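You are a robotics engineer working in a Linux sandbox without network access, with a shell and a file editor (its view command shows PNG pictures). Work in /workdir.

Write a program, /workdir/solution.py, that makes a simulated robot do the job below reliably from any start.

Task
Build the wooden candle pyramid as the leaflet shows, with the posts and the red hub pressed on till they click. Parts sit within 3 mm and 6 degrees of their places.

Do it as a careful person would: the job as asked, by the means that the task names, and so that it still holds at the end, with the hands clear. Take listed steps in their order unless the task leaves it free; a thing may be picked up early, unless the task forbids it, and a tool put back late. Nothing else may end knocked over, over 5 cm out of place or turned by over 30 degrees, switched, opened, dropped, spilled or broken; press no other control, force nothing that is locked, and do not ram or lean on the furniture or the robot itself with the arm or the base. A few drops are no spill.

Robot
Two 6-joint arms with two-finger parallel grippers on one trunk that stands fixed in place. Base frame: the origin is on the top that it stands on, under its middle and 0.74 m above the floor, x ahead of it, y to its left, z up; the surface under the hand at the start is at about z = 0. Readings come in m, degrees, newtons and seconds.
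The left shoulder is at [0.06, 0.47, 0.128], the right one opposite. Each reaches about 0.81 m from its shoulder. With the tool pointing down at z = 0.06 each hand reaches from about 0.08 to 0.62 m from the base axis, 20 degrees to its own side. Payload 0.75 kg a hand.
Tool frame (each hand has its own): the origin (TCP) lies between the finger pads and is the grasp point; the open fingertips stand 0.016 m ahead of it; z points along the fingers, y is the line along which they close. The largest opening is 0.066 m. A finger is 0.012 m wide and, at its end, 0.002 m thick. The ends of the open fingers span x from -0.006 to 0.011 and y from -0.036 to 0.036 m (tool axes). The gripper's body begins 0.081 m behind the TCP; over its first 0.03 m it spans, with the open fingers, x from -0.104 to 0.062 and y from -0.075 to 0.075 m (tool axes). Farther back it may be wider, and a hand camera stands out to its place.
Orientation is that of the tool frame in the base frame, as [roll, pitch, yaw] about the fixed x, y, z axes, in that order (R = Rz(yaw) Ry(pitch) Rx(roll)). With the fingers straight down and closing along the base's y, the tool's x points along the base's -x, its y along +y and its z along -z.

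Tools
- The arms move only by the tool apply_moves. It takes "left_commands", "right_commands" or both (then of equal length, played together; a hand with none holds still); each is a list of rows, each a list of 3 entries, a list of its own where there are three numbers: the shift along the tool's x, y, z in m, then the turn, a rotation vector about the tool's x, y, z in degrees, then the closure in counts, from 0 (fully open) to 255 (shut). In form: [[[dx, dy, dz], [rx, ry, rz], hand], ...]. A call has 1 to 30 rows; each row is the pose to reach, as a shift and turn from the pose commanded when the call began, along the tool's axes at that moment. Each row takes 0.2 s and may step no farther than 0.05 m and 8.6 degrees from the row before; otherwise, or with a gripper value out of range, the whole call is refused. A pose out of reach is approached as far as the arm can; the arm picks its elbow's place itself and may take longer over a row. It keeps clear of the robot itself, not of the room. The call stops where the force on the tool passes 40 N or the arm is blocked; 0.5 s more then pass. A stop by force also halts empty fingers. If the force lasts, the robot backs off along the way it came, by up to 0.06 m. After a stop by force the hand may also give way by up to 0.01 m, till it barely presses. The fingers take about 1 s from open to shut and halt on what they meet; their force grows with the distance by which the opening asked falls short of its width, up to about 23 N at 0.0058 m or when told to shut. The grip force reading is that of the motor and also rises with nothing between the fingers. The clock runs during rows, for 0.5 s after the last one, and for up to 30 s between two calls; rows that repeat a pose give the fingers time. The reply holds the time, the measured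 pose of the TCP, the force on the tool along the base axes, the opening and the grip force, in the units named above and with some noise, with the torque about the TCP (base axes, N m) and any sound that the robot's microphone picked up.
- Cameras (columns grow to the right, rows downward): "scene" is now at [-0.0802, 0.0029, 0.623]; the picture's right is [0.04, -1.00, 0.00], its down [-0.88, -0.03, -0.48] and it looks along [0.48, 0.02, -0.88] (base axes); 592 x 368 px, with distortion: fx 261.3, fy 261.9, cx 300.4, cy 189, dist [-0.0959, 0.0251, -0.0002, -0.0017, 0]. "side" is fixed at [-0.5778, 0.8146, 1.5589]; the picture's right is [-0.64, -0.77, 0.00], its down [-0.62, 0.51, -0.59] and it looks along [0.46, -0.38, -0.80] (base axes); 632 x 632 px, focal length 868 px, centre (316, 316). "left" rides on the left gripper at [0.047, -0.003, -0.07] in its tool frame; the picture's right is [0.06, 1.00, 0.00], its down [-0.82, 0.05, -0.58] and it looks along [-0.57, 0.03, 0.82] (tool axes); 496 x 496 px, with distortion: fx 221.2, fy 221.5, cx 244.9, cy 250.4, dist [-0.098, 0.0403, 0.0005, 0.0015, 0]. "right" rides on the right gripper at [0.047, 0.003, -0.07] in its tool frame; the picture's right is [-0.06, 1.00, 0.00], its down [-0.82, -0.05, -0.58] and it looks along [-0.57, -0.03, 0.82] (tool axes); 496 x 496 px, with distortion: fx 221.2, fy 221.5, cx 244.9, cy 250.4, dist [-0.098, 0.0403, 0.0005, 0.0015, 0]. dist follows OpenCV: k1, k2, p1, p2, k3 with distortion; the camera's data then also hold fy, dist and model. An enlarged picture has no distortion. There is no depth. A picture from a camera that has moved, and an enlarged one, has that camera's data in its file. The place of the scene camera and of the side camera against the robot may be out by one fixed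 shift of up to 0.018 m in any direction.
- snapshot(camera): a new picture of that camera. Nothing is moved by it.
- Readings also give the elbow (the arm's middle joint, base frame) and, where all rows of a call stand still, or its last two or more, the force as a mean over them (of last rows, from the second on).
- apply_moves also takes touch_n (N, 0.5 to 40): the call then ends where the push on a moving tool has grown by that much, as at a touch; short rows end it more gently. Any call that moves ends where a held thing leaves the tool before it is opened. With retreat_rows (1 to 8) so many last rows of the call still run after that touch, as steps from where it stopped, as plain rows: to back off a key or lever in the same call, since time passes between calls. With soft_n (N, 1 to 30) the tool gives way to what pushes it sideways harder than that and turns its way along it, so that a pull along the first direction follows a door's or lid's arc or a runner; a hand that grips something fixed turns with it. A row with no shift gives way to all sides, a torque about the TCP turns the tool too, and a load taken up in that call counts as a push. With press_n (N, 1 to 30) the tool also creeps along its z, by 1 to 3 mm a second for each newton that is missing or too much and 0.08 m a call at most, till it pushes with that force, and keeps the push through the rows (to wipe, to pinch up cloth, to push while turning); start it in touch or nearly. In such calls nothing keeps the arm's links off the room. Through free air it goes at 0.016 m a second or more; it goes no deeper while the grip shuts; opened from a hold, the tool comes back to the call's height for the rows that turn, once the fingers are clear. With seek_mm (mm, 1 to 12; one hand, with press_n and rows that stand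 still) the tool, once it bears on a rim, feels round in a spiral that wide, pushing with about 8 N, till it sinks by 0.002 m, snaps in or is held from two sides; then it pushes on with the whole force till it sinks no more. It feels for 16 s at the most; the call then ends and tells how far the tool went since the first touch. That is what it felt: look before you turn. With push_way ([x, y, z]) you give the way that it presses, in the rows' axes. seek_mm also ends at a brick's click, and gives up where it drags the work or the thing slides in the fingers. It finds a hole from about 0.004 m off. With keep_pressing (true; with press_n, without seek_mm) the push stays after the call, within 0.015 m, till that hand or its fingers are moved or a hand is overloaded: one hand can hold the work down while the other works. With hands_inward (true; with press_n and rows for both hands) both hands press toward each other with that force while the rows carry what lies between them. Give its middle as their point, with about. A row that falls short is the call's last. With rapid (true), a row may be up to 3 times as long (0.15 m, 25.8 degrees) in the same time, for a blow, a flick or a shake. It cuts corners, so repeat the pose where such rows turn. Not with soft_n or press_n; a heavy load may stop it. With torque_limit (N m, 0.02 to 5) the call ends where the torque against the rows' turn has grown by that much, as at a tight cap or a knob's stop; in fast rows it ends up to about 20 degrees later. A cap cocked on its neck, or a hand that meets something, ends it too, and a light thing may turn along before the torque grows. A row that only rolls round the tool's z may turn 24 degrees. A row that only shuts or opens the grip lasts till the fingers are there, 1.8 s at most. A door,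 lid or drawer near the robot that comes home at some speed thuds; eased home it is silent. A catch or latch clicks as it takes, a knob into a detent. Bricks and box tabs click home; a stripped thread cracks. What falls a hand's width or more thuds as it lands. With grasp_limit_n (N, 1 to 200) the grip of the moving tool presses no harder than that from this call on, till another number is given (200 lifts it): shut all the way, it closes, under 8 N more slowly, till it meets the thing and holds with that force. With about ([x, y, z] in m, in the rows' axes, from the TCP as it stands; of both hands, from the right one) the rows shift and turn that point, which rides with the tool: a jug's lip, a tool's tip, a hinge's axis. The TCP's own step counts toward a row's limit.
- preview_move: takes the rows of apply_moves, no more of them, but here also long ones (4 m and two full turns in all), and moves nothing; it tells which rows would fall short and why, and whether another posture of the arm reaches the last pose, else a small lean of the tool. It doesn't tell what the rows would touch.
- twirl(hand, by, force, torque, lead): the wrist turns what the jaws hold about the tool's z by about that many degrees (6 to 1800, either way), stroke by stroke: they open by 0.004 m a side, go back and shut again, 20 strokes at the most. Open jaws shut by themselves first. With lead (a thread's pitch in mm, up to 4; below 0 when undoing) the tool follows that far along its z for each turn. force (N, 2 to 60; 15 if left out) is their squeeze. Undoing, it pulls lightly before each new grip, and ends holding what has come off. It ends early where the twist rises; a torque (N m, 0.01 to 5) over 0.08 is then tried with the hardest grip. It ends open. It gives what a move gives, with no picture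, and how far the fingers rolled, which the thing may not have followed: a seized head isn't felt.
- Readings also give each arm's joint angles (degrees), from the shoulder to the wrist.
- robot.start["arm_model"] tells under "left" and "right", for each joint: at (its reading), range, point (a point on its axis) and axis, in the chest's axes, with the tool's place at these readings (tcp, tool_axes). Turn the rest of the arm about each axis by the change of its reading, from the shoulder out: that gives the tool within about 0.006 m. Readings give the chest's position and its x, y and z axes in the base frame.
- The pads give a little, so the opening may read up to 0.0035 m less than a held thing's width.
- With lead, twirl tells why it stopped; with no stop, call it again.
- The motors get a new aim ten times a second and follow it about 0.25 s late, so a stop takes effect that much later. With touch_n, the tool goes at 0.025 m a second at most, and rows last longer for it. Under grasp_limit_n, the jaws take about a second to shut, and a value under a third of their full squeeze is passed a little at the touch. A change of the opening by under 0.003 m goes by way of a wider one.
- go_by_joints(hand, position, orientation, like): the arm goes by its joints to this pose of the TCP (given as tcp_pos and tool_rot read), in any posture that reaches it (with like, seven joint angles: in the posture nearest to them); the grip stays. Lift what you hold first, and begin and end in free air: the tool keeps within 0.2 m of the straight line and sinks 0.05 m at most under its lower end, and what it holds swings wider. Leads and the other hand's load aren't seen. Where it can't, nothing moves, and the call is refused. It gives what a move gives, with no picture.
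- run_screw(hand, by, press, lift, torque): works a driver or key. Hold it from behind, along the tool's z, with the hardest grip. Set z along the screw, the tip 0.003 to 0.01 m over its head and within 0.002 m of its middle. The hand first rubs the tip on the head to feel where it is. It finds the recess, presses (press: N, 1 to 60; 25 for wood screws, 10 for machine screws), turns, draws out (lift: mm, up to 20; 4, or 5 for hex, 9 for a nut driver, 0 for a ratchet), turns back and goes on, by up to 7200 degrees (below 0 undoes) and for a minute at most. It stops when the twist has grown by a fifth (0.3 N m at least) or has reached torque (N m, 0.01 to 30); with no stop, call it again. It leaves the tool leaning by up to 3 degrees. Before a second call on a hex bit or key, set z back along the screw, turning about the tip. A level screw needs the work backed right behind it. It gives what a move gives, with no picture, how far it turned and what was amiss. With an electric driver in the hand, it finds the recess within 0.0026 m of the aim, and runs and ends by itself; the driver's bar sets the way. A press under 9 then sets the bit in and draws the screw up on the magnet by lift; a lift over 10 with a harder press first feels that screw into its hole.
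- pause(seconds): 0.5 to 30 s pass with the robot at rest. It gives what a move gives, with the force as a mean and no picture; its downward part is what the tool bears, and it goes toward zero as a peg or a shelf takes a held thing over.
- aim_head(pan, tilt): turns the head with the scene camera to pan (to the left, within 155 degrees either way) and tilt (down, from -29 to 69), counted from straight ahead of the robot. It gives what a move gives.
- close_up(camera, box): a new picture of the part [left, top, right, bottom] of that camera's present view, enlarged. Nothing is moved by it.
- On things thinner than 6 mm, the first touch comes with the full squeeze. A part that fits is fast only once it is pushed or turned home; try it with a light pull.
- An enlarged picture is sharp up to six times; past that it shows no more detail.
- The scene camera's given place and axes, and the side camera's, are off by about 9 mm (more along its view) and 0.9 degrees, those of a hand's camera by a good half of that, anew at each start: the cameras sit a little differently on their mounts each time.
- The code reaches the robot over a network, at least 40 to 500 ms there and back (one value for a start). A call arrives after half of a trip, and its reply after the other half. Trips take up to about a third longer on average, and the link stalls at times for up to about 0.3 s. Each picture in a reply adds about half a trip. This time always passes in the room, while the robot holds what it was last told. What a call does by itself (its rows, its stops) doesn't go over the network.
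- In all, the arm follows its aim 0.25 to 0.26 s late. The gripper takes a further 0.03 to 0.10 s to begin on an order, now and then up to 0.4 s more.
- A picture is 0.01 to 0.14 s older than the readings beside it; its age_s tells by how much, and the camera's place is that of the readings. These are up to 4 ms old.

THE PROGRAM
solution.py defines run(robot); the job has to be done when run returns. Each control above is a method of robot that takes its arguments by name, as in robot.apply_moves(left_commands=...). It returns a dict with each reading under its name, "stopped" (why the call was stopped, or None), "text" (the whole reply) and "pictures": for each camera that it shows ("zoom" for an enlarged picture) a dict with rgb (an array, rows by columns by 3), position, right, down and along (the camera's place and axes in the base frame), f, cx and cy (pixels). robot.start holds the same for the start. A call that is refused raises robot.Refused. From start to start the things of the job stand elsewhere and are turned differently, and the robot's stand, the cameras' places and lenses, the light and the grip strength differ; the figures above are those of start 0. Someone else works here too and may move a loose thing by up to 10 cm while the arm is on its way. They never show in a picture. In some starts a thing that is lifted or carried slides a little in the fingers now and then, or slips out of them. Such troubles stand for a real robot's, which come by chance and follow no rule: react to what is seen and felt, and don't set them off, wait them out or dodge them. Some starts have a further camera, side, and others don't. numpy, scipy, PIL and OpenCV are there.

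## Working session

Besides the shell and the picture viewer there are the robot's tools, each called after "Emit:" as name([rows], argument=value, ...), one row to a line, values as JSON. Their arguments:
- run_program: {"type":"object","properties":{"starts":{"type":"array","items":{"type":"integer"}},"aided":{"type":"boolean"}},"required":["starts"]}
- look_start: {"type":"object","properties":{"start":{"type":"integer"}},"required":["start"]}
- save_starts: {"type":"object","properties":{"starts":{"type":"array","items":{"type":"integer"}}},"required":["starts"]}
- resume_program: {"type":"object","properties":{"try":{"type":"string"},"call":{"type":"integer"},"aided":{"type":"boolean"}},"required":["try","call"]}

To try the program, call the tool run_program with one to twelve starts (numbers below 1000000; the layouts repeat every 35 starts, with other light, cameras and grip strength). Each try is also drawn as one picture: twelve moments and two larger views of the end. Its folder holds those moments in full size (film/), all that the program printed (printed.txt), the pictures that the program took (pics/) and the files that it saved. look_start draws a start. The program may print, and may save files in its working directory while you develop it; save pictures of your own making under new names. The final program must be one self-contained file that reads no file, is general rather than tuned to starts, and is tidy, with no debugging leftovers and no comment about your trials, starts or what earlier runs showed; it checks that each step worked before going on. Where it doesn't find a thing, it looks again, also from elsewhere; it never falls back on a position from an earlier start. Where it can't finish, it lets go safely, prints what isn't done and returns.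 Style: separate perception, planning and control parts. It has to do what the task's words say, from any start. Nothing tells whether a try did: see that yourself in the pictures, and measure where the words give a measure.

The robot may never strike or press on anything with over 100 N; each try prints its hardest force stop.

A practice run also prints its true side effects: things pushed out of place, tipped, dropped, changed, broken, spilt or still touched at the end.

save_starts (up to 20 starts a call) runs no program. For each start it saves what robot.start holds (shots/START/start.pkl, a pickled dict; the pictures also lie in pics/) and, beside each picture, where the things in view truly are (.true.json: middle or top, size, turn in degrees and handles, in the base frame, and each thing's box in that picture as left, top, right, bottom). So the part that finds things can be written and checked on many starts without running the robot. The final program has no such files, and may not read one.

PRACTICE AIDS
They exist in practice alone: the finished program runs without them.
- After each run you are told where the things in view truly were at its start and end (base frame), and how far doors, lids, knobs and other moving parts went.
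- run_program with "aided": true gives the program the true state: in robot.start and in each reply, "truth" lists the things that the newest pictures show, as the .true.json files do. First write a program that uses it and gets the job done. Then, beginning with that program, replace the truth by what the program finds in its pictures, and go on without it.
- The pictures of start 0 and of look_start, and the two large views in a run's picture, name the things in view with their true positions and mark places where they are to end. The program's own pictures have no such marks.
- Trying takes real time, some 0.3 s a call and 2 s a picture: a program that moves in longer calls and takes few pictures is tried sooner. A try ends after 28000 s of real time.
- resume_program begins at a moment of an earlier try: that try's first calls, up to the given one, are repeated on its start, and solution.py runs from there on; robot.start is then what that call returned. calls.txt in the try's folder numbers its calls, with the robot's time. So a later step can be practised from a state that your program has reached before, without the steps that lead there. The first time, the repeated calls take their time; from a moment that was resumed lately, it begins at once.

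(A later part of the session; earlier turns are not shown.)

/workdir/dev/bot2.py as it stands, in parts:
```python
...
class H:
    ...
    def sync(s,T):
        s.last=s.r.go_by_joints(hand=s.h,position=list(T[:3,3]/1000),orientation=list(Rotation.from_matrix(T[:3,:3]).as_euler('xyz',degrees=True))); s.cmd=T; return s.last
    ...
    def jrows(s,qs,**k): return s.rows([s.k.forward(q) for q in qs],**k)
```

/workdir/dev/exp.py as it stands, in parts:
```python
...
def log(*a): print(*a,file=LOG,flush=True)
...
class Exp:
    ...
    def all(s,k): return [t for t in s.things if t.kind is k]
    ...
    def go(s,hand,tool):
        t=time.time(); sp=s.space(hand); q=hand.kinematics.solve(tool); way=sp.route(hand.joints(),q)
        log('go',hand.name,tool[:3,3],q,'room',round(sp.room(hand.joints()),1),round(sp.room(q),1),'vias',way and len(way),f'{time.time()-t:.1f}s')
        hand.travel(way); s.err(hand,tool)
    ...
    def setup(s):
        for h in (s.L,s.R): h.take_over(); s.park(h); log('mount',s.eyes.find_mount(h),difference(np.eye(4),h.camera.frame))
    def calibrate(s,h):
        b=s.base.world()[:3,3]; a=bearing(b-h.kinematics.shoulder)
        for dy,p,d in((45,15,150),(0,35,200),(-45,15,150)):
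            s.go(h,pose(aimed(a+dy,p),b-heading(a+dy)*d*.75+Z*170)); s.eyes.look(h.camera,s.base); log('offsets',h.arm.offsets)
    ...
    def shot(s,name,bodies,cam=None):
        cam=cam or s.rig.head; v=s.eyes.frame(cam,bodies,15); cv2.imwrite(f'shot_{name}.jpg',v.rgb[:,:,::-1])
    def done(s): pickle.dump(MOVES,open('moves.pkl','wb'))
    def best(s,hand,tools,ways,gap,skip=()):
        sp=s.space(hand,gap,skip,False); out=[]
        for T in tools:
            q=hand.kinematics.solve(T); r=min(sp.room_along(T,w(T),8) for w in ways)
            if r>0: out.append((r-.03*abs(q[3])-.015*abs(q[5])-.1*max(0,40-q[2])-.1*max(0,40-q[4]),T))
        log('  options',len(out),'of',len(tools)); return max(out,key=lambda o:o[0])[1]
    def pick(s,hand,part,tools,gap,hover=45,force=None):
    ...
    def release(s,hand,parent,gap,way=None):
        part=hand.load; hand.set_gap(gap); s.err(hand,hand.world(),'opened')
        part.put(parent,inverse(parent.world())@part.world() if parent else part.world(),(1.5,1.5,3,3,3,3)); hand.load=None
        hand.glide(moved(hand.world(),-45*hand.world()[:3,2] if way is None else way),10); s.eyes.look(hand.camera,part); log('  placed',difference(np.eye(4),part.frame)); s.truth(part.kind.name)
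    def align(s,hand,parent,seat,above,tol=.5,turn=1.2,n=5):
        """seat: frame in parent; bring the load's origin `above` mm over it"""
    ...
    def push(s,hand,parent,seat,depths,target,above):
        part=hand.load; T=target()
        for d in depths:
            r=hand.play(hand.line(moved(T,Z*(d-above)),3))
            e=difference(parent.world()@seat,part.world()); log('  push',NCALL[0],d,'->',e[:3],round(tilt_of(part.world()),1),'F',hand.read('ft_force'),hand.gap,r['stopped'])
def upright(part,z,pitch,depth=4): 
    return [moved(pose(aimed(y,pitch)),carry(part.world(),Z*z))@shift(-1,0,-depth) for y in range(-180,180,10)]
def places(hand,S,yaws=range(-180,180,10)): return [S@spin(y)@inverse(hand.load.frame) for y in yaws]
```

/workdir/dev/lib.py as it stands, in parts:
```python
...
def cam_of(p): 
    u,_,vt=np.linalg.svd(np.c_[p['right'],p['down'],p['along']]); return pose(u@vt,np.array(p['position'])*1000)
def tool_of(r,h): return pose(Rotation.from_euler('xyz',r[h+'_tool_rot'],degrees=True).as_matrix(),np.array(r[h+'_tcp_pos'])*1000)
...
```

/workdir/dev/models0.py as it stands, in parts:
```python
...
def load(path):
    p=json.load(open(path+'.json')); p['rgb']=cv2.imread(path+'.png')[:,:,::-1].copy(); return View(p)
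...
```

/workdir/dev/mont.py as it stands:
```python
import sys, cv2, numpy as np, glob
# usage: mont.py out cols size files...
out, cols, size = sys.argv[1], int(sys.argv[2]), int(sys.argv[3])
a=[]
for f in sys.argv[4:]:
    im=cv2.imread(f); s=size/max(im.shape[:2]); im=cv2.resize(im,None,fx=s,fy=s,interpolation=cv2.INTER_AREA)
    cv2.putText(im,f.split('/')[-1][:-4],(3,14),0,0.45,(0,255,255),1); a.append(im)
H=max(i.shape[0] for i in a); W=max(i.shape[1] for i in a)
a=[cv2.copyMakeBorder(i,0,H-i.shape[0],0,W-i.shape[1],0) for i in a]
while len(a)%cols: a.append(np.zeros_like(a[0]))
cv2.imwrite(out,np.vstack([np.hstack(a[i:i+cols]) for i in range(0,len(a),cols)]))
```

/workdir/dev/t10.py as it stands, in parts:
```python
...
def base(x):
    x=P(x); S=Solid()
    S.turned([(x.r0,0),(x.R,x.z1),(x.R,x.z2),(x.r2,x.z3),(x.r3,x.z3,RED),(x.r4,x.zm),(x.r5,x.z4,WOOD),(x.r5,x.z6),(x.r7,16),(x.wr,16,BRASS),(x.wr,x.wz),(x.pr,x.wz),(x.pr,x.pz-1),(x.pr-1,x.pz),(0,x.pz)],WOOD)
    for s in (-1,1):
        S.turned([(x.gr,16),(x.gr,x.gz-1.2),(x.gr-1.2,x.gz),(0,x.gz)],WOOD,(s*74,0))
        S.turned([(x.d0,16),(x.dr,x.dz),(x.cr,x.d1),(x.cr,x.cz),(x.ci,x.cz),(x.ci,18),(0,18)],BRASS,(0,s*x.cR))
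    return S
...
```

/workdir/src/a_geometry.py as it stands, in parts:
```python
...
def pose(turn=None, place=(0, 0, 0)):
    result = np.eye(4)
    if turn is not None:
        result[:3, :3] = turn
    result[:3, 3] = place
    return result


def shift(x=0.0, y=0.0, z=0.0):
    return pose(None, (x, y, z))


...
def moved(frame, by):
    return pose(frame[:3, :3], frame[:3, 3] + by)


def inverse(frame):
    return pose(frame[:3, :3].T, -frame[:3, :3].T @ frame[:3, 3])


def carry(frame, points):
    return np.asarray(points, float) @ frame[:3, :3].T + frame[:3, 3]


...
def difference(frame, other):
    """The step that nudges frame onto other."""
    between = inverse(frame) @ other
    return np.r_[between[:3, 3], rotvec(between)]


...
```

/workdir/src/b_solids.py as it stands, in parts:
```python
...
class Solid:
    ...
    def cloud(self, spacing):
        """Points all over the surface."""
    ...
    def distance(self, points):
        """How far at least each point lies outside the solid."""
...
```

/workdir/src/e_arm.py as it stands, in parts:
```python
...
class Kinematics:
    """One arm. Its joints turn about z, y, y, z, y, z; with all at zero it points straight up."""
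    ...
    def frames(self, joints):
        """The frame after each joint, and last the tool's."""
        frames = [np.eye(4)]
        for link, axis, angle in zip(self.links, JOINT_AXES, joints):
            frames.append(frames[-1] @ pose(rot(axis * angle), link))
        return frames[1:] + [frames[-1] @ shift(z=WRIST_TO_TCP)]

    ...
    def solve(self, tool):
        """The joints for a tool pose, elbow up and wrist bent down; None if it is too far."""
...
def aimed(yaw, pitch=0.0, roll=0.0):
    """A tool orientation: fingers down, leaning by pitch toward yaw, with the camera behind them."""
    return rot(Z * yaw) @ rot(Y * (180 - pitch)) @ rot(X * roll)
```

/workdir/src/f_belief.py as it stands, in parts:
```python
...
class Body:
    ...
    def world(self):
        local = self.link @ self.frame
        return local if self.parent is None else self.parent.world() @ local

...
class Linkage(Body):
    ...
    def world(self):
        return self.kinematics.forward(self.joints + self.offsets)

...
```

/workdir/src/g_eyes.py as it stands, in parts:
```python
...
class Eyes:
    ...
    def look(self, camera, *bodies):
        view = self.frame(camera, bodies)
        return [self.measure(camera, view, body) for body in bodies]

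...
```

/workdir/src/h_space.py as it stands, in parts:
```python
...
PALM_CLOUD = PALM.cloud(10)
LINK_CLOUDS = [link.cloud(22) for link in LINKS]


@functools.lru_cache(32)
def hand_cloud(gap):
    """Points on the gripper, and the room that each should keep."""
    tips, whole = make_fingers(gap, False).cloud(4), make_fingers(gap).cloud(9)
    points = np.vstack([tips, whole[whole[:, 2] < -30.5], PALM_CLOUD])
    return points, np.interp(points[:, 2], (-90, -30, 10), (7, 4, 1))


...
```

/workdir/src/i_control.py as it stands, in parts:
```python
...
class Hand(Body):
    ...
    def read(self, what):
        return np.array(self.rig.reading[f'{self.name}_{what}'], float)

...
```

View /workdir/start0/pics/000_scene.png

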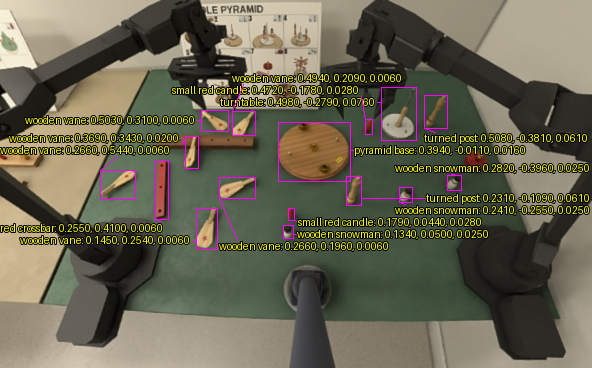

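View /workdir/start0/pics/000_side.png

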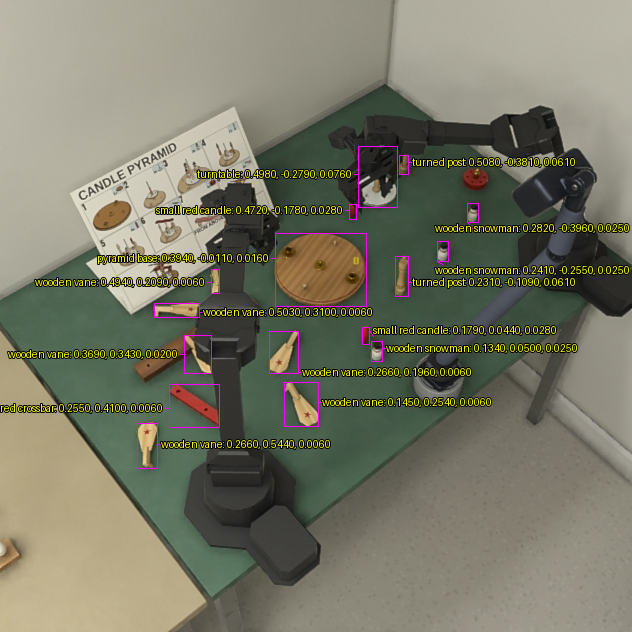

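```bash
cd /workdir; export OMP_NUM_THREADS=1; cat > dev/v1.py <<'E'
exec(open('/workdir/dev/lib.py').read())
k=Kinematics(-1)
for q in ([55,24,81,-4,45,8],[9.5,-18.8,108.7,0.4,80,-2.5],[24.8,6,112,-4.5,32,8]):
    q=np.array(q,float); fr=k.frames(q)
    pts,m=hand_cloud(40); tool=carry(fr[-1],pts)
    print(q,'tool-own',[round((s.distance(carry(inverse(f),tool))-m).min(),1) for s,f in zip(LINKS[:3],fr)],
      'links-stand',[round(STAND.distance(carry(f,c)).min()-12,1) for f,c in zip(fr[1:],LINK_CLOUDS[1:])])
E
python dev/v1.py
```

```text
[55. 24. 81. -4. 45.  8.] tool-own [np.float64(408.8), np.float64(279.1), np.float64(98.7)] links-stand [np.float64(10.8), np.float64(220.9), np.float64(248.6), np.float64(302.0)]
[  9.5 -18.8 108.7   0.4  80.   -2.5] tool-own [np.float64(164.1), np.float64(175.3), np.float64(74.5)] links-stand [np.float64(12.0), np.float64(321.2), np.float64(325.7), np.float64(321.7)]
[ 24.8   6.  112.   -4.5  32.    8. ] tool-own [np.float64(298.5), np.float64(248.1), np.float64(108.4)] links-stand [np.float64(15.8), np.float64(260.6), np.float64(265.1), np.float64(315.0)]
```

```bash
cd /workdir; python - <<'E'
import re
p='src/h_space.py'; s=open(p).read()
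s=s.replace("LINK_CLOUDS = [link.cloud(22) for link in LINKS]\n","LINK_CLOUDS = [link.cloud(22) for link in LINKS]\nLINK_CLOUDS[1] = LINK_CLOUDS[1][LINK_CLOUDS[1][:, 2] > 45]\n")
open(p,'w').write(s)
E
cat > solution.py <<'E'
exec(open('/workdir/dev/exp.py').read())
def run(robot):
    e=Exp(robot,[(LEAFLET,shift(578,172)),(RACK,shift(418,305)),(HUB,shift(372,-495))]); R=e.R
    try:
        e.setup(); e.calibrate(R); e.eyes.look(e.rig.head,e.base)
        t=e.all(TURNTABLE)[0]
        e.pick(R,t,upright(t,62,30),40)
        seat=shift(z=WASHER_TOP); S=e.base.world()@seat
        T=e.best(R,places(R,S),[lambda T:Z*50,lambda T:-45*T[:3,2]],40)
        e.go(R,moved(T,Z*45)); e.eyes.look(R.camera,t,e.base)
        tg=e.align(R,e.base,seat,17); e.eyes.look(e.rig.head,e.base,t); log(difference(S,t.world()))
        e.push(R,e.base,seat,(12,7,3,0,-3),tg,17); e.shot('turntable',[t])
        e.release(R,e.base,40)
    finally: e.done()
E
```

```text
(no output)
```

Emit:
run_program(starts=[0], aided=true)

```text
start 0: the program ran to its end; ended at 106 s after 52 calls; force stops 0; side effects: none; picture: runs/012_start0/film.png
truly, at the start (base frame, m): pyramid base middle [0.394, -0.011, 0.016], turned -68.0 degrees; turntable middle [0.498, -0.279, 0.076], turned -177.0 degrees; wooden snowman middle [0.282, -0.396, 0.025], turned 106.0 degrees; wooden snowman middle [0.134, 0.05, 0.025], turned 170.0 degrees; wooden snowman middle [0.241, -0.255, 0.025], turned -145.0 degrees; small red candle middle [0.472, -0.178, 0.028], turned -52.0 degrees; small red candle middle [0.179, 0.044, 0.028], turned -81.0 degrees; red crossbar middle [0.255, 0.41, 0.006], turned -165.0 degrees; wooden vane middle [0.266, 0.544, 0.006], turned -34.0 degrees; wooden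 vane middle [0.145, 0.254, 0.006], turned 170.0 degrees; wooden vane middle [0.369, 0.343, 0.02], turned -180.0 degrees; wooden vane middle [0.266, 0.196, 0.006], turned 114.0 degrees; wooden vane middle [0.503, 0.31, 0.006], turned -126.0 degrees; wooden vane middle [0.494, 0.209, 0.006], turned 152.0 degrees; turned post middle [0.231, -0.109, 0.061], turned -92.0 degrees; turned post middle [0.508, -0.381, 0.061], turned -85.0 degrees
truly, at the end (base frame, m): pyramid base middle [0.394, -0.011, 0.016], turned -68.0 degrees; turntable middle [0.394, -0.011, 0.095], turned -144.0 degrees; wooden snowman middle [0.282, -0.396, 0.025], turned 106.0 degrees; wooden snowman middle [0.134, 0.05, 0.025], turned 170.0 degrees; wooden snowman middle [0.241, -0.255, 0.025], turned -145.0 degrees; small red candle middle [0.472, -0.178, 0.028], turned -52.0 degrees; small red candle middle [0.179, 0.044, 0.028], turned -81.0 degrees; red crossbar middle [0.255, 0.41, 0.006], turned -165.0 degrees; wooden vane middle [0.266, 0.544, 0.006], turned -34.0 degrees; wooden vane middle [0.145, 0.254, 0.006], turned 170.0 degrees; wooden vane middle [0.369, 0.343, 0.02], turned -180.0 degrees; wooden vane middle [0.266, 0.196, 0.006], turned 114.0 degrees; wooden vane middle [0.503, 0.31, 0.006], turned -126.0 degrees; wooden vane middle [0.494, 0.209, 0.006], turned 152.0 degrees; turned post middle [0.231, -0.109, 0.061], turned -92.0 degrees; turned post middle [0.508, -0.381, 0.061], turned -85.0 degrees
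```

```bash
cd /workdir; tail -n +28 runs/012_start0/log.txt; rm -f pics/a.png; python dev/mont.py pics/a.png 4 380 runs/012_start0/fits/00[5-9].jpg runs/012_start0/fits/01*.jpg runs/012_start0/shot*
```

```text
  at 27 lifted [0. 0. 0.] [0. 0. 0.] F [ 0.   0.4 -5.8] gap 12.0 22.9 sag [-0.    1.01  0.28 -0.08  0.33  0.03]
  fit 7 right turntable sup 0.87 n 259 sur 0.6 [-0.01 -0.64  0.53 -0.13 -0.06 -0.05] 0.7s
  in hand [  0.16  -0.11  65.81 167.53  26.42 -45.19] tilt 0.4413112092316188
  options 18 of 36
go right [392.49 -12.13 130.29] [55.06 23.79 80.77 -4.17 45.47  7.72] room 25 25 vias 2 2.7s
  at 29  [-0.36  1.34 -2.15] [-0.18 -0.16 -0.11] F [-5.6 -7.6 -2.1] gap 12.1 23.1 sag [ 0.15  1.21  0.22 -0.26  0.23  0.38]
  fit 8 right turntable sup 0.38 n 259 sur 0.2 [ 0.   -0.02 -0.04  0.02  0.    0.01] 0.2s
  fit 9 right base sup 0.97 n 175 sur 1.2 [-0.05 -0.19 -0.82 -0.04 -0.01  0.02] 0.2s
  fit 10 right turntable sup 0.37 n 256 sur 0.2 [-0.   -0.02 -0.04 -0.   -0.    0.02] 0.2s
  fit 11 right base sup 0.97 n 213 sur 0.5 [ 0.06  0.05 -0.18 -0.01 -0.04 -0.  ] 0.2s
  align 32 0 [ 0.98  0.85 -0.34  0.16  0.05 -0.  ] sd [0.44 0.38 0.37 0.32 0.57 0.61]
  fit 12 right turntable sup 0.36 n 256 sur 0.2 [-0.02 -0.02 -0.05 -0.03  0.    0.02] 0.2s
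  fit 13 right base sup 0.97 n 212 sur 0.4 [ 0.06 -0.07 -0.12 -0.02 -0.04 -0.  ] 0.2s
  align 35 1 [ 1.63  0.56 -0.57 -0.06 -0.43  0.  ] sd [0.4  0.36 0.36 0.31 0.57 0.6 ]
  align 37 2 [-1.15  0.21  0.19 -0.11  0.28 -0.  ] sd [0.49 0.46 0.44 0.32 0.57 0.61]
  align 39 3 [ 0.52 -0.87  0.95 -0.13  0.07 -0.  ] sd [0.55 0.53 0.5  0.33 0.58 0.61]
  align 41 4 [-0.12 -0.92  1.69 -0.19  0.25 -0.  ] sd [0.59 0.58 0.54 0.34 0.58 0.62]
  fit 14 scene base sup 0.82 n 223 sur 0.3 [ 0.   -0.12  0.17 -0.09 -0.1   0.13] 0.3s
  fit 15 scene turntable sup 0.59 n 256 sur 1.0 [ 0.08  0.2  -1.06 -0.1   0.21  0.01] 0.2s
[ -0.16   0.39  30.36  -0.1   -0.23 -79.69]
  push 44 12 -> [ 0.79  0.01 13.36] 0.2 F [0.8 0.6 2.9] 12.0 None
  push 45 7 -> [ 0.57 -0.16  6.27] 0.2 F [-0.3  0.7  2.7] 12.0 None
  push 46 3 -> [ 0.51 -0.24  2.33] 0.2 F [0.8 0.4 4.9] 12.0 None
  push 47 0 -> [-0.34  0.91  2.51] 0.4 F [1.3 0.9 6.3] 12.0 None
  push 48 -3 -> [-1.54  3.75  2.69] 1.2 F [1.3 1.6 9.6] 12.0 None
  at 50 opened [0. 0. 0.] [0. 0. 0.] F [ 0.  -0.1  1.8] gap 40.2 0.0 sag [0.1  1.24 0.31 0.02 0.36 0.06]
  fit 16 right turntable sup 0.88 n 252 sur 1.6 [ 1.6  -0.1   1.98  0.19 -0.41  3.08] 0.4s
  placed [ -0.3   -0.13  18.11   0.22  -0.02 -76.91]
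  TRUTH turntable [394. -11.  95.] -144.0 0
```

View /workdir/pics/a.png

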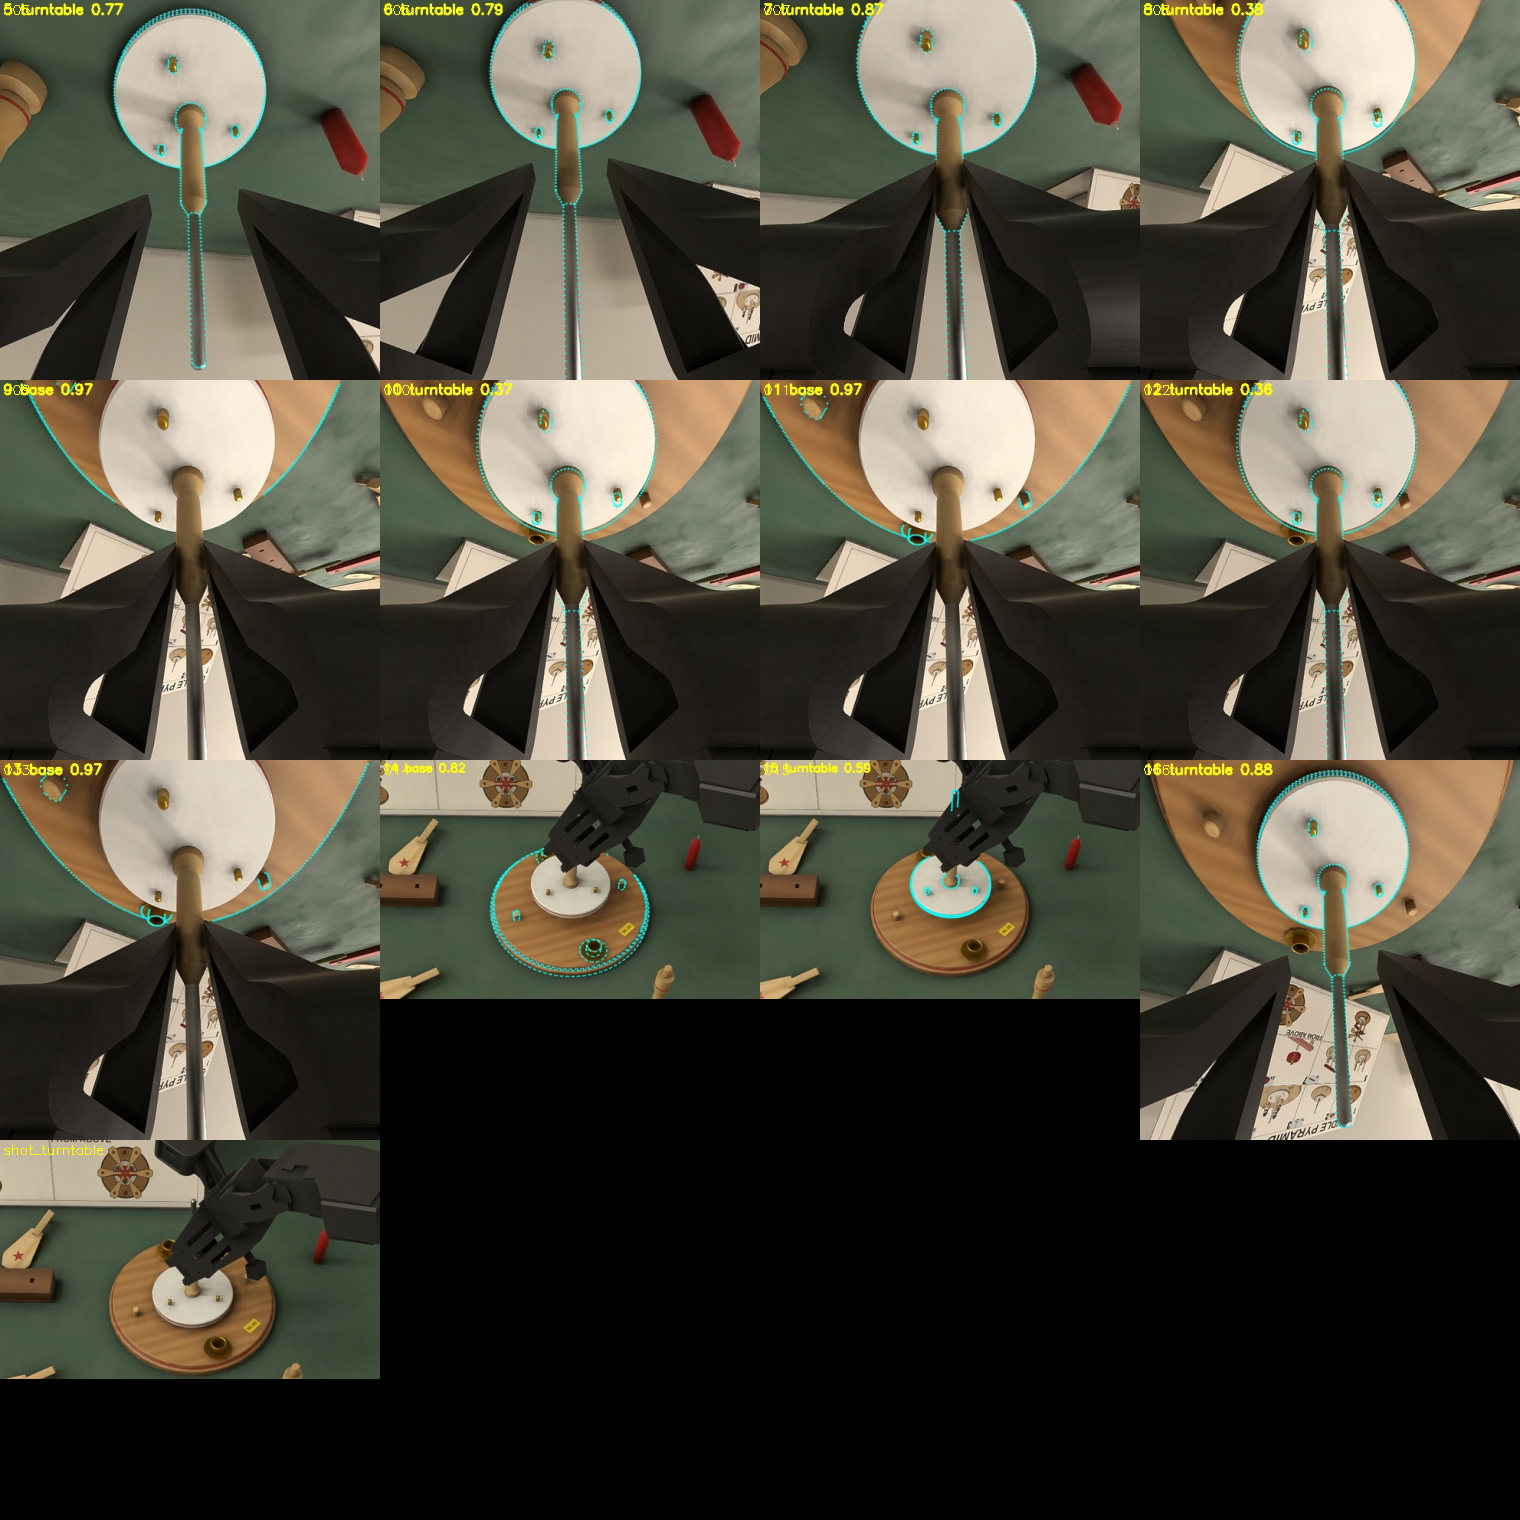

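```bash
cd /workdir; ls runs/001_start0/pics runs/003_start0/pics runs/004_start0/pics | head -80; ls pics
```

```text
runs/001_start0/pics:
000_left.json
000_left.png
000_right.json
000_right.png
000_scene.json
000_scene.png
000_side.json
000_side.png
003_scene.json
003_scene.png
004_zoom.json
004_zoom.png
005_zoom.json
005_zoom.png

runs/003_start0/pics:
000_left.json
000_left.png
000_right.json
000_right.png
000_scene.json
000_scene.png
000_side.json
000_side.png
003_scene.json
003_scene.png
004_zoom.json
004_zoom.png
005_zoom.json
005_zoom.png
006_zoom.json
006_zoom.png
007_zoom.json
007_zoom.png
008_zoom.json
008_zoom.png
009_zoom.json
009_zoom.png
010_zoom.json
010_zoom.png
011_zoom.json
011_zoom.png
012_zoom.json
012_zoom.png

runs/004_start0/pics:
000_left.json
000_left.png
000_right.json
000_right.png
000_scene.json
000_scene.png
000_side.json
000_side.png
004_left.json
004_left.png
006_zoom.json
006_zoom.png
007_zoom.json
007_zoom.png
008_zoom.json
008_zoom.png
009_zoom.json
009_zoom.png
010_zoom.json
010_zoom.png
011_zoom.json
011_zoom.png
012_zoom.json
012_zoom.png
013_zoom.json
013_zoom.png
014_zoom.json
014_zoom.png
015_zoom.json
015_zoom.png
016_zoom.json
016_zoom.png
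017_zoom.json
a.png
b.png
c.png
l1.png
m0.png
m1.png
m2.png
```

```bash
cd /workdir; rm -f pics/a.png; python dev/mont.py pics/a.png 3 500 runs/004_start0/pics/00[6-9]_zoom.png runs/004_start0/pics/01[0-3]_zoom.png runs/003_start0/pics/004_zoom.png
```

```text
(no output)
```

View /workdir/pics/a.png

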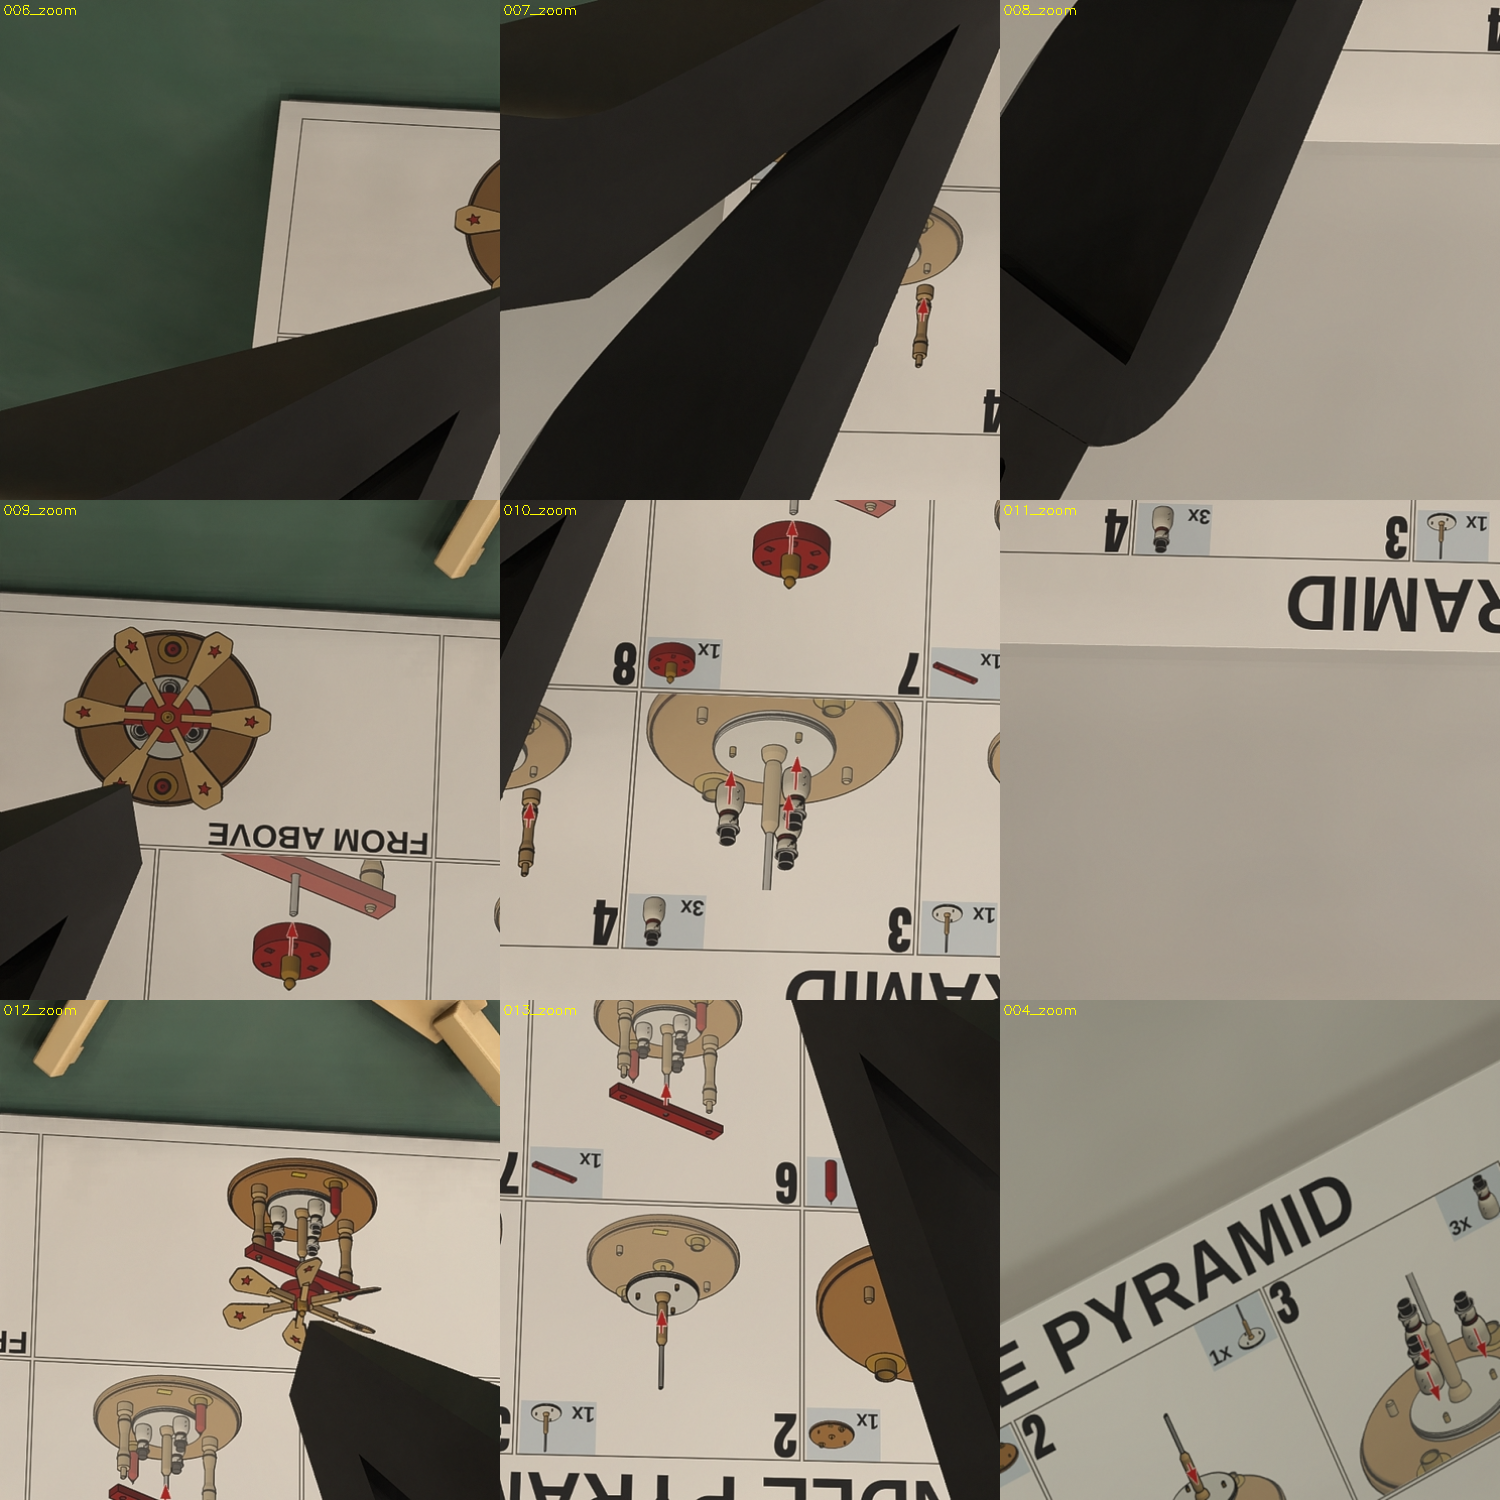

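```bash
cd /workdir; cat > dev/v2.py <<'E'
import pickle,sys,numpy as np
np.set_printoptions(precision=2,suppress=True,linewidth=200)
M=pickle.load(open(sys.argv[1]+'/moves.pkl','rb'))
for m in M:
    if int(sys.argv[2])<=m['n']<=int(sys.argv[3]):
        print(m['n'],m['h'][0],len(m['orders']),'moved',m['after']-m['before'],'after-order',m['after']-m['orders'][-1],'F',m['F'])
E
python dev/v2.py runs/012_start0 18 52
```

```text
20 r 3 moved [ 0.05  0.21 -0.43 -0.01  0.28  0.39] after-order [-0.15  0.41  0.64  0.28  0.14 -0.07] F [-3.5, -9.0, -3.2]
21 r 24 moved [-43.8  -15.81  40.28   9.08 -46.95 -53.79] after-order [-0.01  0.45 -0.24  0.09  0.4  -0.01] F [1.0, 0.9, 3.5]
23 r 3 moved [-0.08  3.58 -0.22 -0.25 -3.88 -0.13] after-order [ 0.28  0.29  0.96 -0.63  0.23  0.52] F [-6.5, -1.6, 0.3]
25 r 4 moved [-0.25  3.01 -0.88  0.11 -2.25 -0.17] after-order [ 0.23  0.31  0.98 -0.53  0.06  0.37] F [-6.8, -2.1, 0.7]
26 r 5 moved [-0.09  0.11 -0.26  0.24  0.13 -0.21] after-order [ 0.14  0.43  0.72 -0.29  0.19  0.16] F [-6.2, -1.5, 0.2]
27 r 6 moved [-0.17 -3.39 -3.1   1.04  6.85 -1.13] after-order [-0.04  1.71  0.71 -0.15  0.38  0.09] F [0.0, 0.4, -5.8]
29 r 17 moved [ 30.99  14.33 -26.86  -0.72  12.27   1.07] after-order [ 0.17  0.63  0.71 -0.51 -0.03  0.5 ] F [-5.6, -7.6, -2.1]
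31 r 6 moved [-0.23  1.3   3.31  0.06 -4.6  -0.24] after-order [ 0.15  0.41 -0.07 -0.15  0.31 -0.14] F [0.5, 0.5, 2.0]
33 r 3 moved [-0.03 -0.64 -1.57  0.67  2.46 -0.46] after-order [ 0.21  1.9   1.12 -0.19 -0.02  0.34] F [0.5, 0.2, -6.2]
34 r 4 moved [-0.12  0.9   1.03  0.06 -1.83 -0.12] after-order [ 0.09  0.52 -0.17  0.45  0.83 -0.32] F [-0.1, 1.0, 1.1]
36 r 3 moved [ 0.01 -0.67 -1.52 -0.14  1.81 -0.11] after-order [ 0.02  2.05  0.87  0.18  0.14 -0.15] F [0.1, -0.3, -5.5]
37 r 4 moved [-0.01  0.67  1.61 -0.11 -2.58  0.1 ] after-order [-0.08  0.47 -0.02  0.25  0.18 -0.31] F [0.4, 1.2, 3.0]
38 r 2 moved [ 0.13 -0.83 -1.36 -0.09  2.7   0.16] after-order [ 0.02  1.92  1.16 -0.3  -0.02  0.4 ] F [0.6, 0.1, -4.8]
39 r 4 moved [ 0.04  0.7   1.35  0.07 -2.37  0.08] after-order [ 0.04  0.32  0.16  0.15  0.29 -0.14] F [0.5, 1.1, 2.7]
40 r 2 moved [ 0.02 -0.61 -1.53  0.02  2.35 -0.12] after-order [ 0.15  1.95  1.17 -0.23 -0.06  0.38] F [0.4, -0.5, -5.4]
41 r 4 moved [-0.05  0.55  1.54  0.06 -2.5  -0.07] after-order [ 0.17  0.23  0.26  0.19  0.11 -0.11] F [1.0, 2.3, 1.3]
42 r 2 moved [-0.09 -0.22 -2.25  0.18  3.07 -0.31] after-order [ 0.16  2.24  0.55 -0.09  0.4   0.18] F [0.0, 0.4, -6.4]
44 r 8 moved [-0.2   0.63  2.49  0.25 -3.44 -0.25] after-order [-0.06  0.29 -0.1   0.76  0.57 -0.73] F [0.8, 0.6, 2.9]
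45 r 4 moved [ 0.07  0.61  0.37 -0.2  -0.76  0.23] after-order [-0.14  0.57 -0.2   0.63  0.6  -0.59] F [-0.3, 0.7, 2.7]
46 r 3 moved [-0.05  0.2   0.51  0.17 -0.82 -0.17] after-order [-0.19  0.49 -0.05  0.85  0.41 -0.85] F [0.8, 0.4, 4.9]
47 r 2 moved [ 0.03 -0.01  0.12 -0.1  -0.51  0.08] after-order [-0.17  0.27 -0.19  0.8   0.38 -0.82] F [1.3, 0.9, 6.3]
48 r 3 moved [-0.    0.04  0.18 -0.24 -1.01  0.07] after-order [-0.17  0.09 -0.26  0.6  -0.16 -0.81] F [1.3, 1.6, 9.6]
50 r 4 moved [ 0.29  0.36  0.28 -0.99  0.11  1.43] after-order [ 0.12  0.45  0.03 -0.39 -0.05  0.62] F [0.0, -0.1, 1.8]
51 r 6 moved [ 0.28 -6.55  2.77 -0.07  4.    0.29] after-order [-0.01  2.13 -0.44 -0.24  0.4   0.34] F [5.4, 8.1, -2.2]
```

```bash
cd /workdir; cat > dev/v3.py <<'E'
import pickle,sys,numpy as np
np.set_printoptions(precision=2,suppress=True,linewidth=200)
M=pickle.load(open(sys.argv[1]+'/moves.pkl','rb')); j=int(sys.argv[4])
for m in M:
    if int(sys.argv[2])<=m['n']<=int(sys.argv[3]):
        print(m['n'],round(m['before'][j],2),np.array(m['orders'])[:,j],round(m['after'][j],2))
E
python dev/v3.py runs/012_start0 31 48 3; python dev/v3.py runs/012_start0 31 48 5;  python dev/v3.py runs/012_start0 31 48 0; sed -n 40,46p runs/012_start0/calls.txt | cut -c1-400
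```

```text
31 -1.94 [-1.81 -1.79 -1.77 -1.75 -1.74 -1.74] -1.88
33 -1.98 [-1.34 -1.11 -1.11] -1.3
34 -1.3 [-1.27 -1.54 -1.68 -1.68] -1.24
36 -1.28 [-1.49 -1.59 -1.59] -1.42
37 -1.42 [-1.62 -1.7  -1.78 -1.78] -1.53
38 -1.53 [-1.32 -1.32] -1.62
39 -1.62 [-1.56 -1.63 -1.69 -1.69] -1.55
40 -1.55 [-1.3 -1.3] -1.53
41 -1.53 [-1.47 -1.56 -1.66 -1.66] -1.47
42 -1.47 [-1.2 -1.2] -1.29
44 -1.29 [-1.28 -1.38 -1.49 -1.59 -1.69 -1.74 -1.79 -1.79] -1.04
45 -1.04 [-1.42 -1.64 -1.86 -1.86] -1.24
46 -1.24 [-1.66 -1.92 -1.92] -1.07
47 -1.07 [-1.97 -1.97] -1.17
48 -1.17 [-1.68 -2.01 -2.01] -1.41
31 7.69 [7.46 7.5  7.53 7.56 7.59 7.59] 7.45
33 7.62 [7.04 6.82 6.82] 7.15
34 7.15 [7.   7.22 7.36 7.36] 7.04
36 7.07 [7.1  7.12 7.12] 6.96
37 6.96 [7.13 7.25 7.37 7.37] 7.06
38 7.06 [6.83 6.83] 7.22
39 7.22 [7.2  7.33 7.45 7.45] 7.31
40 7.31 [6.81 6.81] 7.19
41 7.19 [7.04 7.14 7.23 7.23] 7.12
42 7.12 [6.63 6.63] 6.81
44 6.81 [6.75 6.86 6.98 7.1  7.17 7.23 7.3  7.3 ] 6.56
45 6.56 [6.88 7.13 7.39 7.39] 6.8
46 6.8 [7.16 7.47 7.47] 6.62
47 6.62 [7.53 7.53] 6.71
48 6.71 [7.18 7.59 7.59] 6.77
31 54.43 [54.29 54.23 54.17 54.1  54.04 54.04] 54.19
33 54.23 [54.01 53.98 53.98] 54.19
34 54.19 [53.98 53.98 53.98 53.98] 54.07
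36 54.08 [53.99 54.07 54.07] 54.09
37 54.09 [54.06 54.1  54.15 54.15] 54.08
38 54.08 [54.19 54.19] 54.21
39 54.21 [54.22 54.21 54.2  54.2 ] 54.24
40 54.24 [54.11 54.11] 54.26
41 54.26 [54.13 54.08 54.04 54.04] 54.2
42 54.2 [53.95 53.95] 54.11
44 54.11 [53.94 53.94 53.95 53.96 53.96 53.97 53.98 53.98] 53.91
45 53.91 [53.88 54.   54.12 54.12] 53.98
46 53.98 [54.04 54.12 54.12] 53.93
47 53.93 [54.12 54.12] 53.95
48 53.95 [54.02 54.12 54.12] 53.95
40 88.2 s apply_moves
41 89.9 s apply_moves
42 91.1 s apply_moves
43 91.5 s close_up
44 94.8 s apply_moves
45 96.4 s apply_moves
46 97.9 s apply_moves
```

```bash
cd /workdir; ls runs/008_start0 runs/009_start0 runs/010_start0; cat runs/010_start0/solution.py; cat dev/bot2.py
```

```text
runs/008_start0:
calls.txt
film
film.png
keep.pkl
pics
printed.txt
solution.py

runs/009_start0:
calls.txt
film
film.png
log.pkl
pics
printed.txt
solution.py

runs/010_start0:
calls.txt
film
film.png
log.pkl
pics
printed.txt
solution.py
exec(open('/workdir/dev/bot2.py').read())
def run(robot):
    log=[]
    h,sg='right',-1
    b=H(robot,'left'); b.sync(pose(aimed(0),(300,400,230)))
    a=H(robot,h)
    T=pose(aimed(-50*sg,25),(330,60*sg,200)); r=a.sync(T); q0=a.k.solve(T)
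    for j in (0,1,3,4):
        e=np.eye(6)[j]; a.jrows([q0-3*e,q0-3*e,q0,q0])
        for x in np.arange(0,1.51,.06):
            a.jrows([q0+x*e]); log.append((j,x,a.q()-q0,a.last[h+'_ft_force'],a.last['time']))
    # repeatability of the same approach
    for i in range(8):
        a.line(moved(T,[0,0,25])); a.line(T); print('again',a.tool()[:3,3]-T[:3,3],a.q()-q0)
    d=np.array([.25,.8,.6,.25,.3,.25])
    for amp in ((1.5,1),(2,1.5,1.1,.8),(2,1.7,1.4,1.2,1,.8,.6,.4)):
      for i in range(5):
        a.line(moved(T,np.random.default_rng(i).normal(0,12,3)))
        a.jrows([q0]+[q0+d*k*(-1)**n for n,k in enumerate(amp) for _ in range(2)]+[q0]); print('shake',len(amp),a.tool()[:3,3]-T[:3,3],a.q()-q0)
    print({k:v for k,v in robot.snapshot(camera='right')['pictures']['right'].items() if k!='rgb'})
    pickle.dump(log,open('log.pkl','wb'))
exec(open('/workdir/dev/lib.py').read())
class H:
    def __init__(s,robot,h):
        s.r=robot; s.h=h; s.k=Kinematics(SIDES[h]); s.last=robot.start; s.cmd=s.tool(); s.grip=0
    def tool(s): return tool_of(s.last,s.h)
    def q(s): return s.k.solve(s.tool())
    def sync(s,T):
        s.last=s.r.go_by_joints(hand=s.h,position=list(T[:3,3]/1000),orientation=list(Rotation.from_matrix(T[:3,:3]).as_euler('xyz',degrees=True))); s.cmd=T; return s.last
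    def rows(s,Ts,**k):
        rows=[]
        for T in Ts:
            d=difference(s.cmd,T); rows.append([list(d[:3]/1000),list(d[3:]),int(s.grip)])
        s.last=s.r.apply_moves(**{s.h+'_commands':rows},**k); s.cmd=Ts[-1]
        if s.last['stopped']: print('STOPPED',s.last['stopped']); s.cmd=s.tool()
        return s.last
    def line(s,T,step=30,astep=7,hold=0,**k):
        d=difference(s.cmd,T); n=int(max(1,np.ceil(norm(d[:3])/step),np.ceil(norm(d[3:])/astep)))
        Ts=[nudge(s.cmd,d*i/n) for i in range(1,n+1)]+[T]*hold
        for i in range(0,len(Ts),30): s.rows(Ts[i:i+30],**k)
        return s.last
    def jrows(s,qs,**k): return s.rows([s.k.forward(q) for q in qs],**k)
```

```bash
cd /workdir; cat runs/010_start0/printed.txt | cut -c1-700; cat > solution.py <<'E'
exec(open('/workdir/dev/bot2.py').read())
def run(robot):
    h,sg='right',-1
    b=H(robot,'left'); b.sync(pose(aimed(0),(300,400,230)))
    a=H(robot,h)
    T=pose(aimed(55,30),(392,-12,180)); r=a.sync(T); q0=a.k.solve(T)
    p=robot.start['pictures'][h]; link=inverse(tool_of(robot.start,h))@cam_of(p)
    f=open('log.txt','w')
    def show(tag,r): print(tag,round(r['time'],1),a.k.solve(tool_of(r,h))-q0,np.array(r[h+'_joint angles'])[[0,1,3,4,5,6]]*[1,1,1,1,1,1],r[h+'_tcp_pos'],r[h+'_tool_rot'],file=f)
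    print(q0,file=f)
    for i in range(8): show('pause',robot.pause(seconds=.5))
    for i in range(4):
        r=robot.close_up(camera=h,box=[200,200,300,300]); print('zoom',a.k.solve(cam_of(r['pictures']['zoom'])@inverse(link))-q0,file=f)
    print(r.keys(),r['text'],{k:v for k,v in r['pictures']['zoom'].items() if k!='rgb'},file=f)
    for j in (3,5,4):
        e=np.eye(6)[j]
        for x in list(np.arange(0,1.6,.15))+list(np.arange(1.5,-1.6,-.15))+[0]:
            show(f'j{j} {x:5.2f}',a.jrows([q0+x*e]*2))
E
```

```text
again [ 0.4  0.9 -6.9] [-0.05  1.03 -0.42  0.23  0.57 -0.13]
again [ 0.5  1.  -5.8] [-0.06  1.03 -0.63  0.24  0.78 -0.15]
again [ 0.8  1.7 -3.8] [-0.03  1.02 -0.94  0.2   0.91 -0.12]
again [ 0.2  0.7 -7. ] [-0.05  0.98 -0.33  0.22  0.53 -0.12]
again [-0.2  0.6 -7.7] [-0.02  1.05 -0.35  0.24  0.68 -0.1 ]
again [-0.1  0.8 -6.5] [ 0.    1.01 -0.5   0.2   0.78 -0.26]
again [-0.4  0.8 -6.5] [ 0.04  0.98 -0.46  0.18  0.77 -0.21]
again [-0.3  0.4 -7.4] [-0.01  1.   -0.34  0.22  0.72 -0.27]
shake 2 [  1.2  -0.8 -11. ] [-0.18  1.01  0.37  0.02 -0.07 -0.27]
shake 2 [  0.2   0.4 -10.5] [-0.05  1.08  0.18  0.15  0.04 -0.14]
shake 2 [  1.3   1.2 -11.2] [-0.06  1.46 -0.28  0.03  0.32 -0.01]
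shake 2 [ -0.2   0.8 -11.7] [ 0.02  1.19  0.23  0.15 -0.03  0.11]
shake 2 [  1.6   0.3 -11.1] [-0.14  1.23  0.08  0.    0.    0.22]
shake 4 [  0.5   0.  -12. ] [-0.07  1.21  0.24  0.05  0.07  0.18]
shake 4 [ 0.9 -1.1 -8.5] [-0.14  0.76  0.29 -0.05  0.07  0.05]
shake 4 [ 0.4  1.3 -8.9] [ 0.08  1.05 -0.   -0.12 -0.01  0.2 ]
shake 4 [  0.8   1.4 -12.4] [ 0.05  1.48 -0.07 -0.12  0.12  0.37]
shake 4 [  1.1   0.8 -12.8] [-0.04  1.48 -0.02 -0.03  0.16  0.43]
shake 8 [  0.1   2.2 -10.1] [ 0.06  1.28 -0.16  0.2   0.06 -0.08]
shake 8 [ -0.2   0.5 -11.8] [ 0.12  1.11  0.39 -0.19 -0.15  0.47]
shake 8 [  0.4   1.2 -10.7] [ 0.04  1.3  -0.12 -0.01  0.24  0.29]
shake 8 [ -0.8   2.1 -11.8] [ 0.31  1.37  0.   -0.28  0.09  0.5 ]
shake 8 [ -0.7   1.1 -11.3] [0.13 1.18 0.16 0.04 0.07 0.17]
{'position': array([ 0.28, -0.11,  0.23]), 'right': array([-0.73,  0.68,  0.02]), 'down': array([0.37, 0.37, 0.85]), 'along': array([ 0.57,  0.63, -0.52]), 'f': 221.2, 'cx': 244.9, 'cy': 250.4, 'fy': 221.5, 'dist': array([-0.1 ,  0.04,  0.  ,  0.  ,  0.  ]), 'model': 'radial', 'age_s': 0.023}
```

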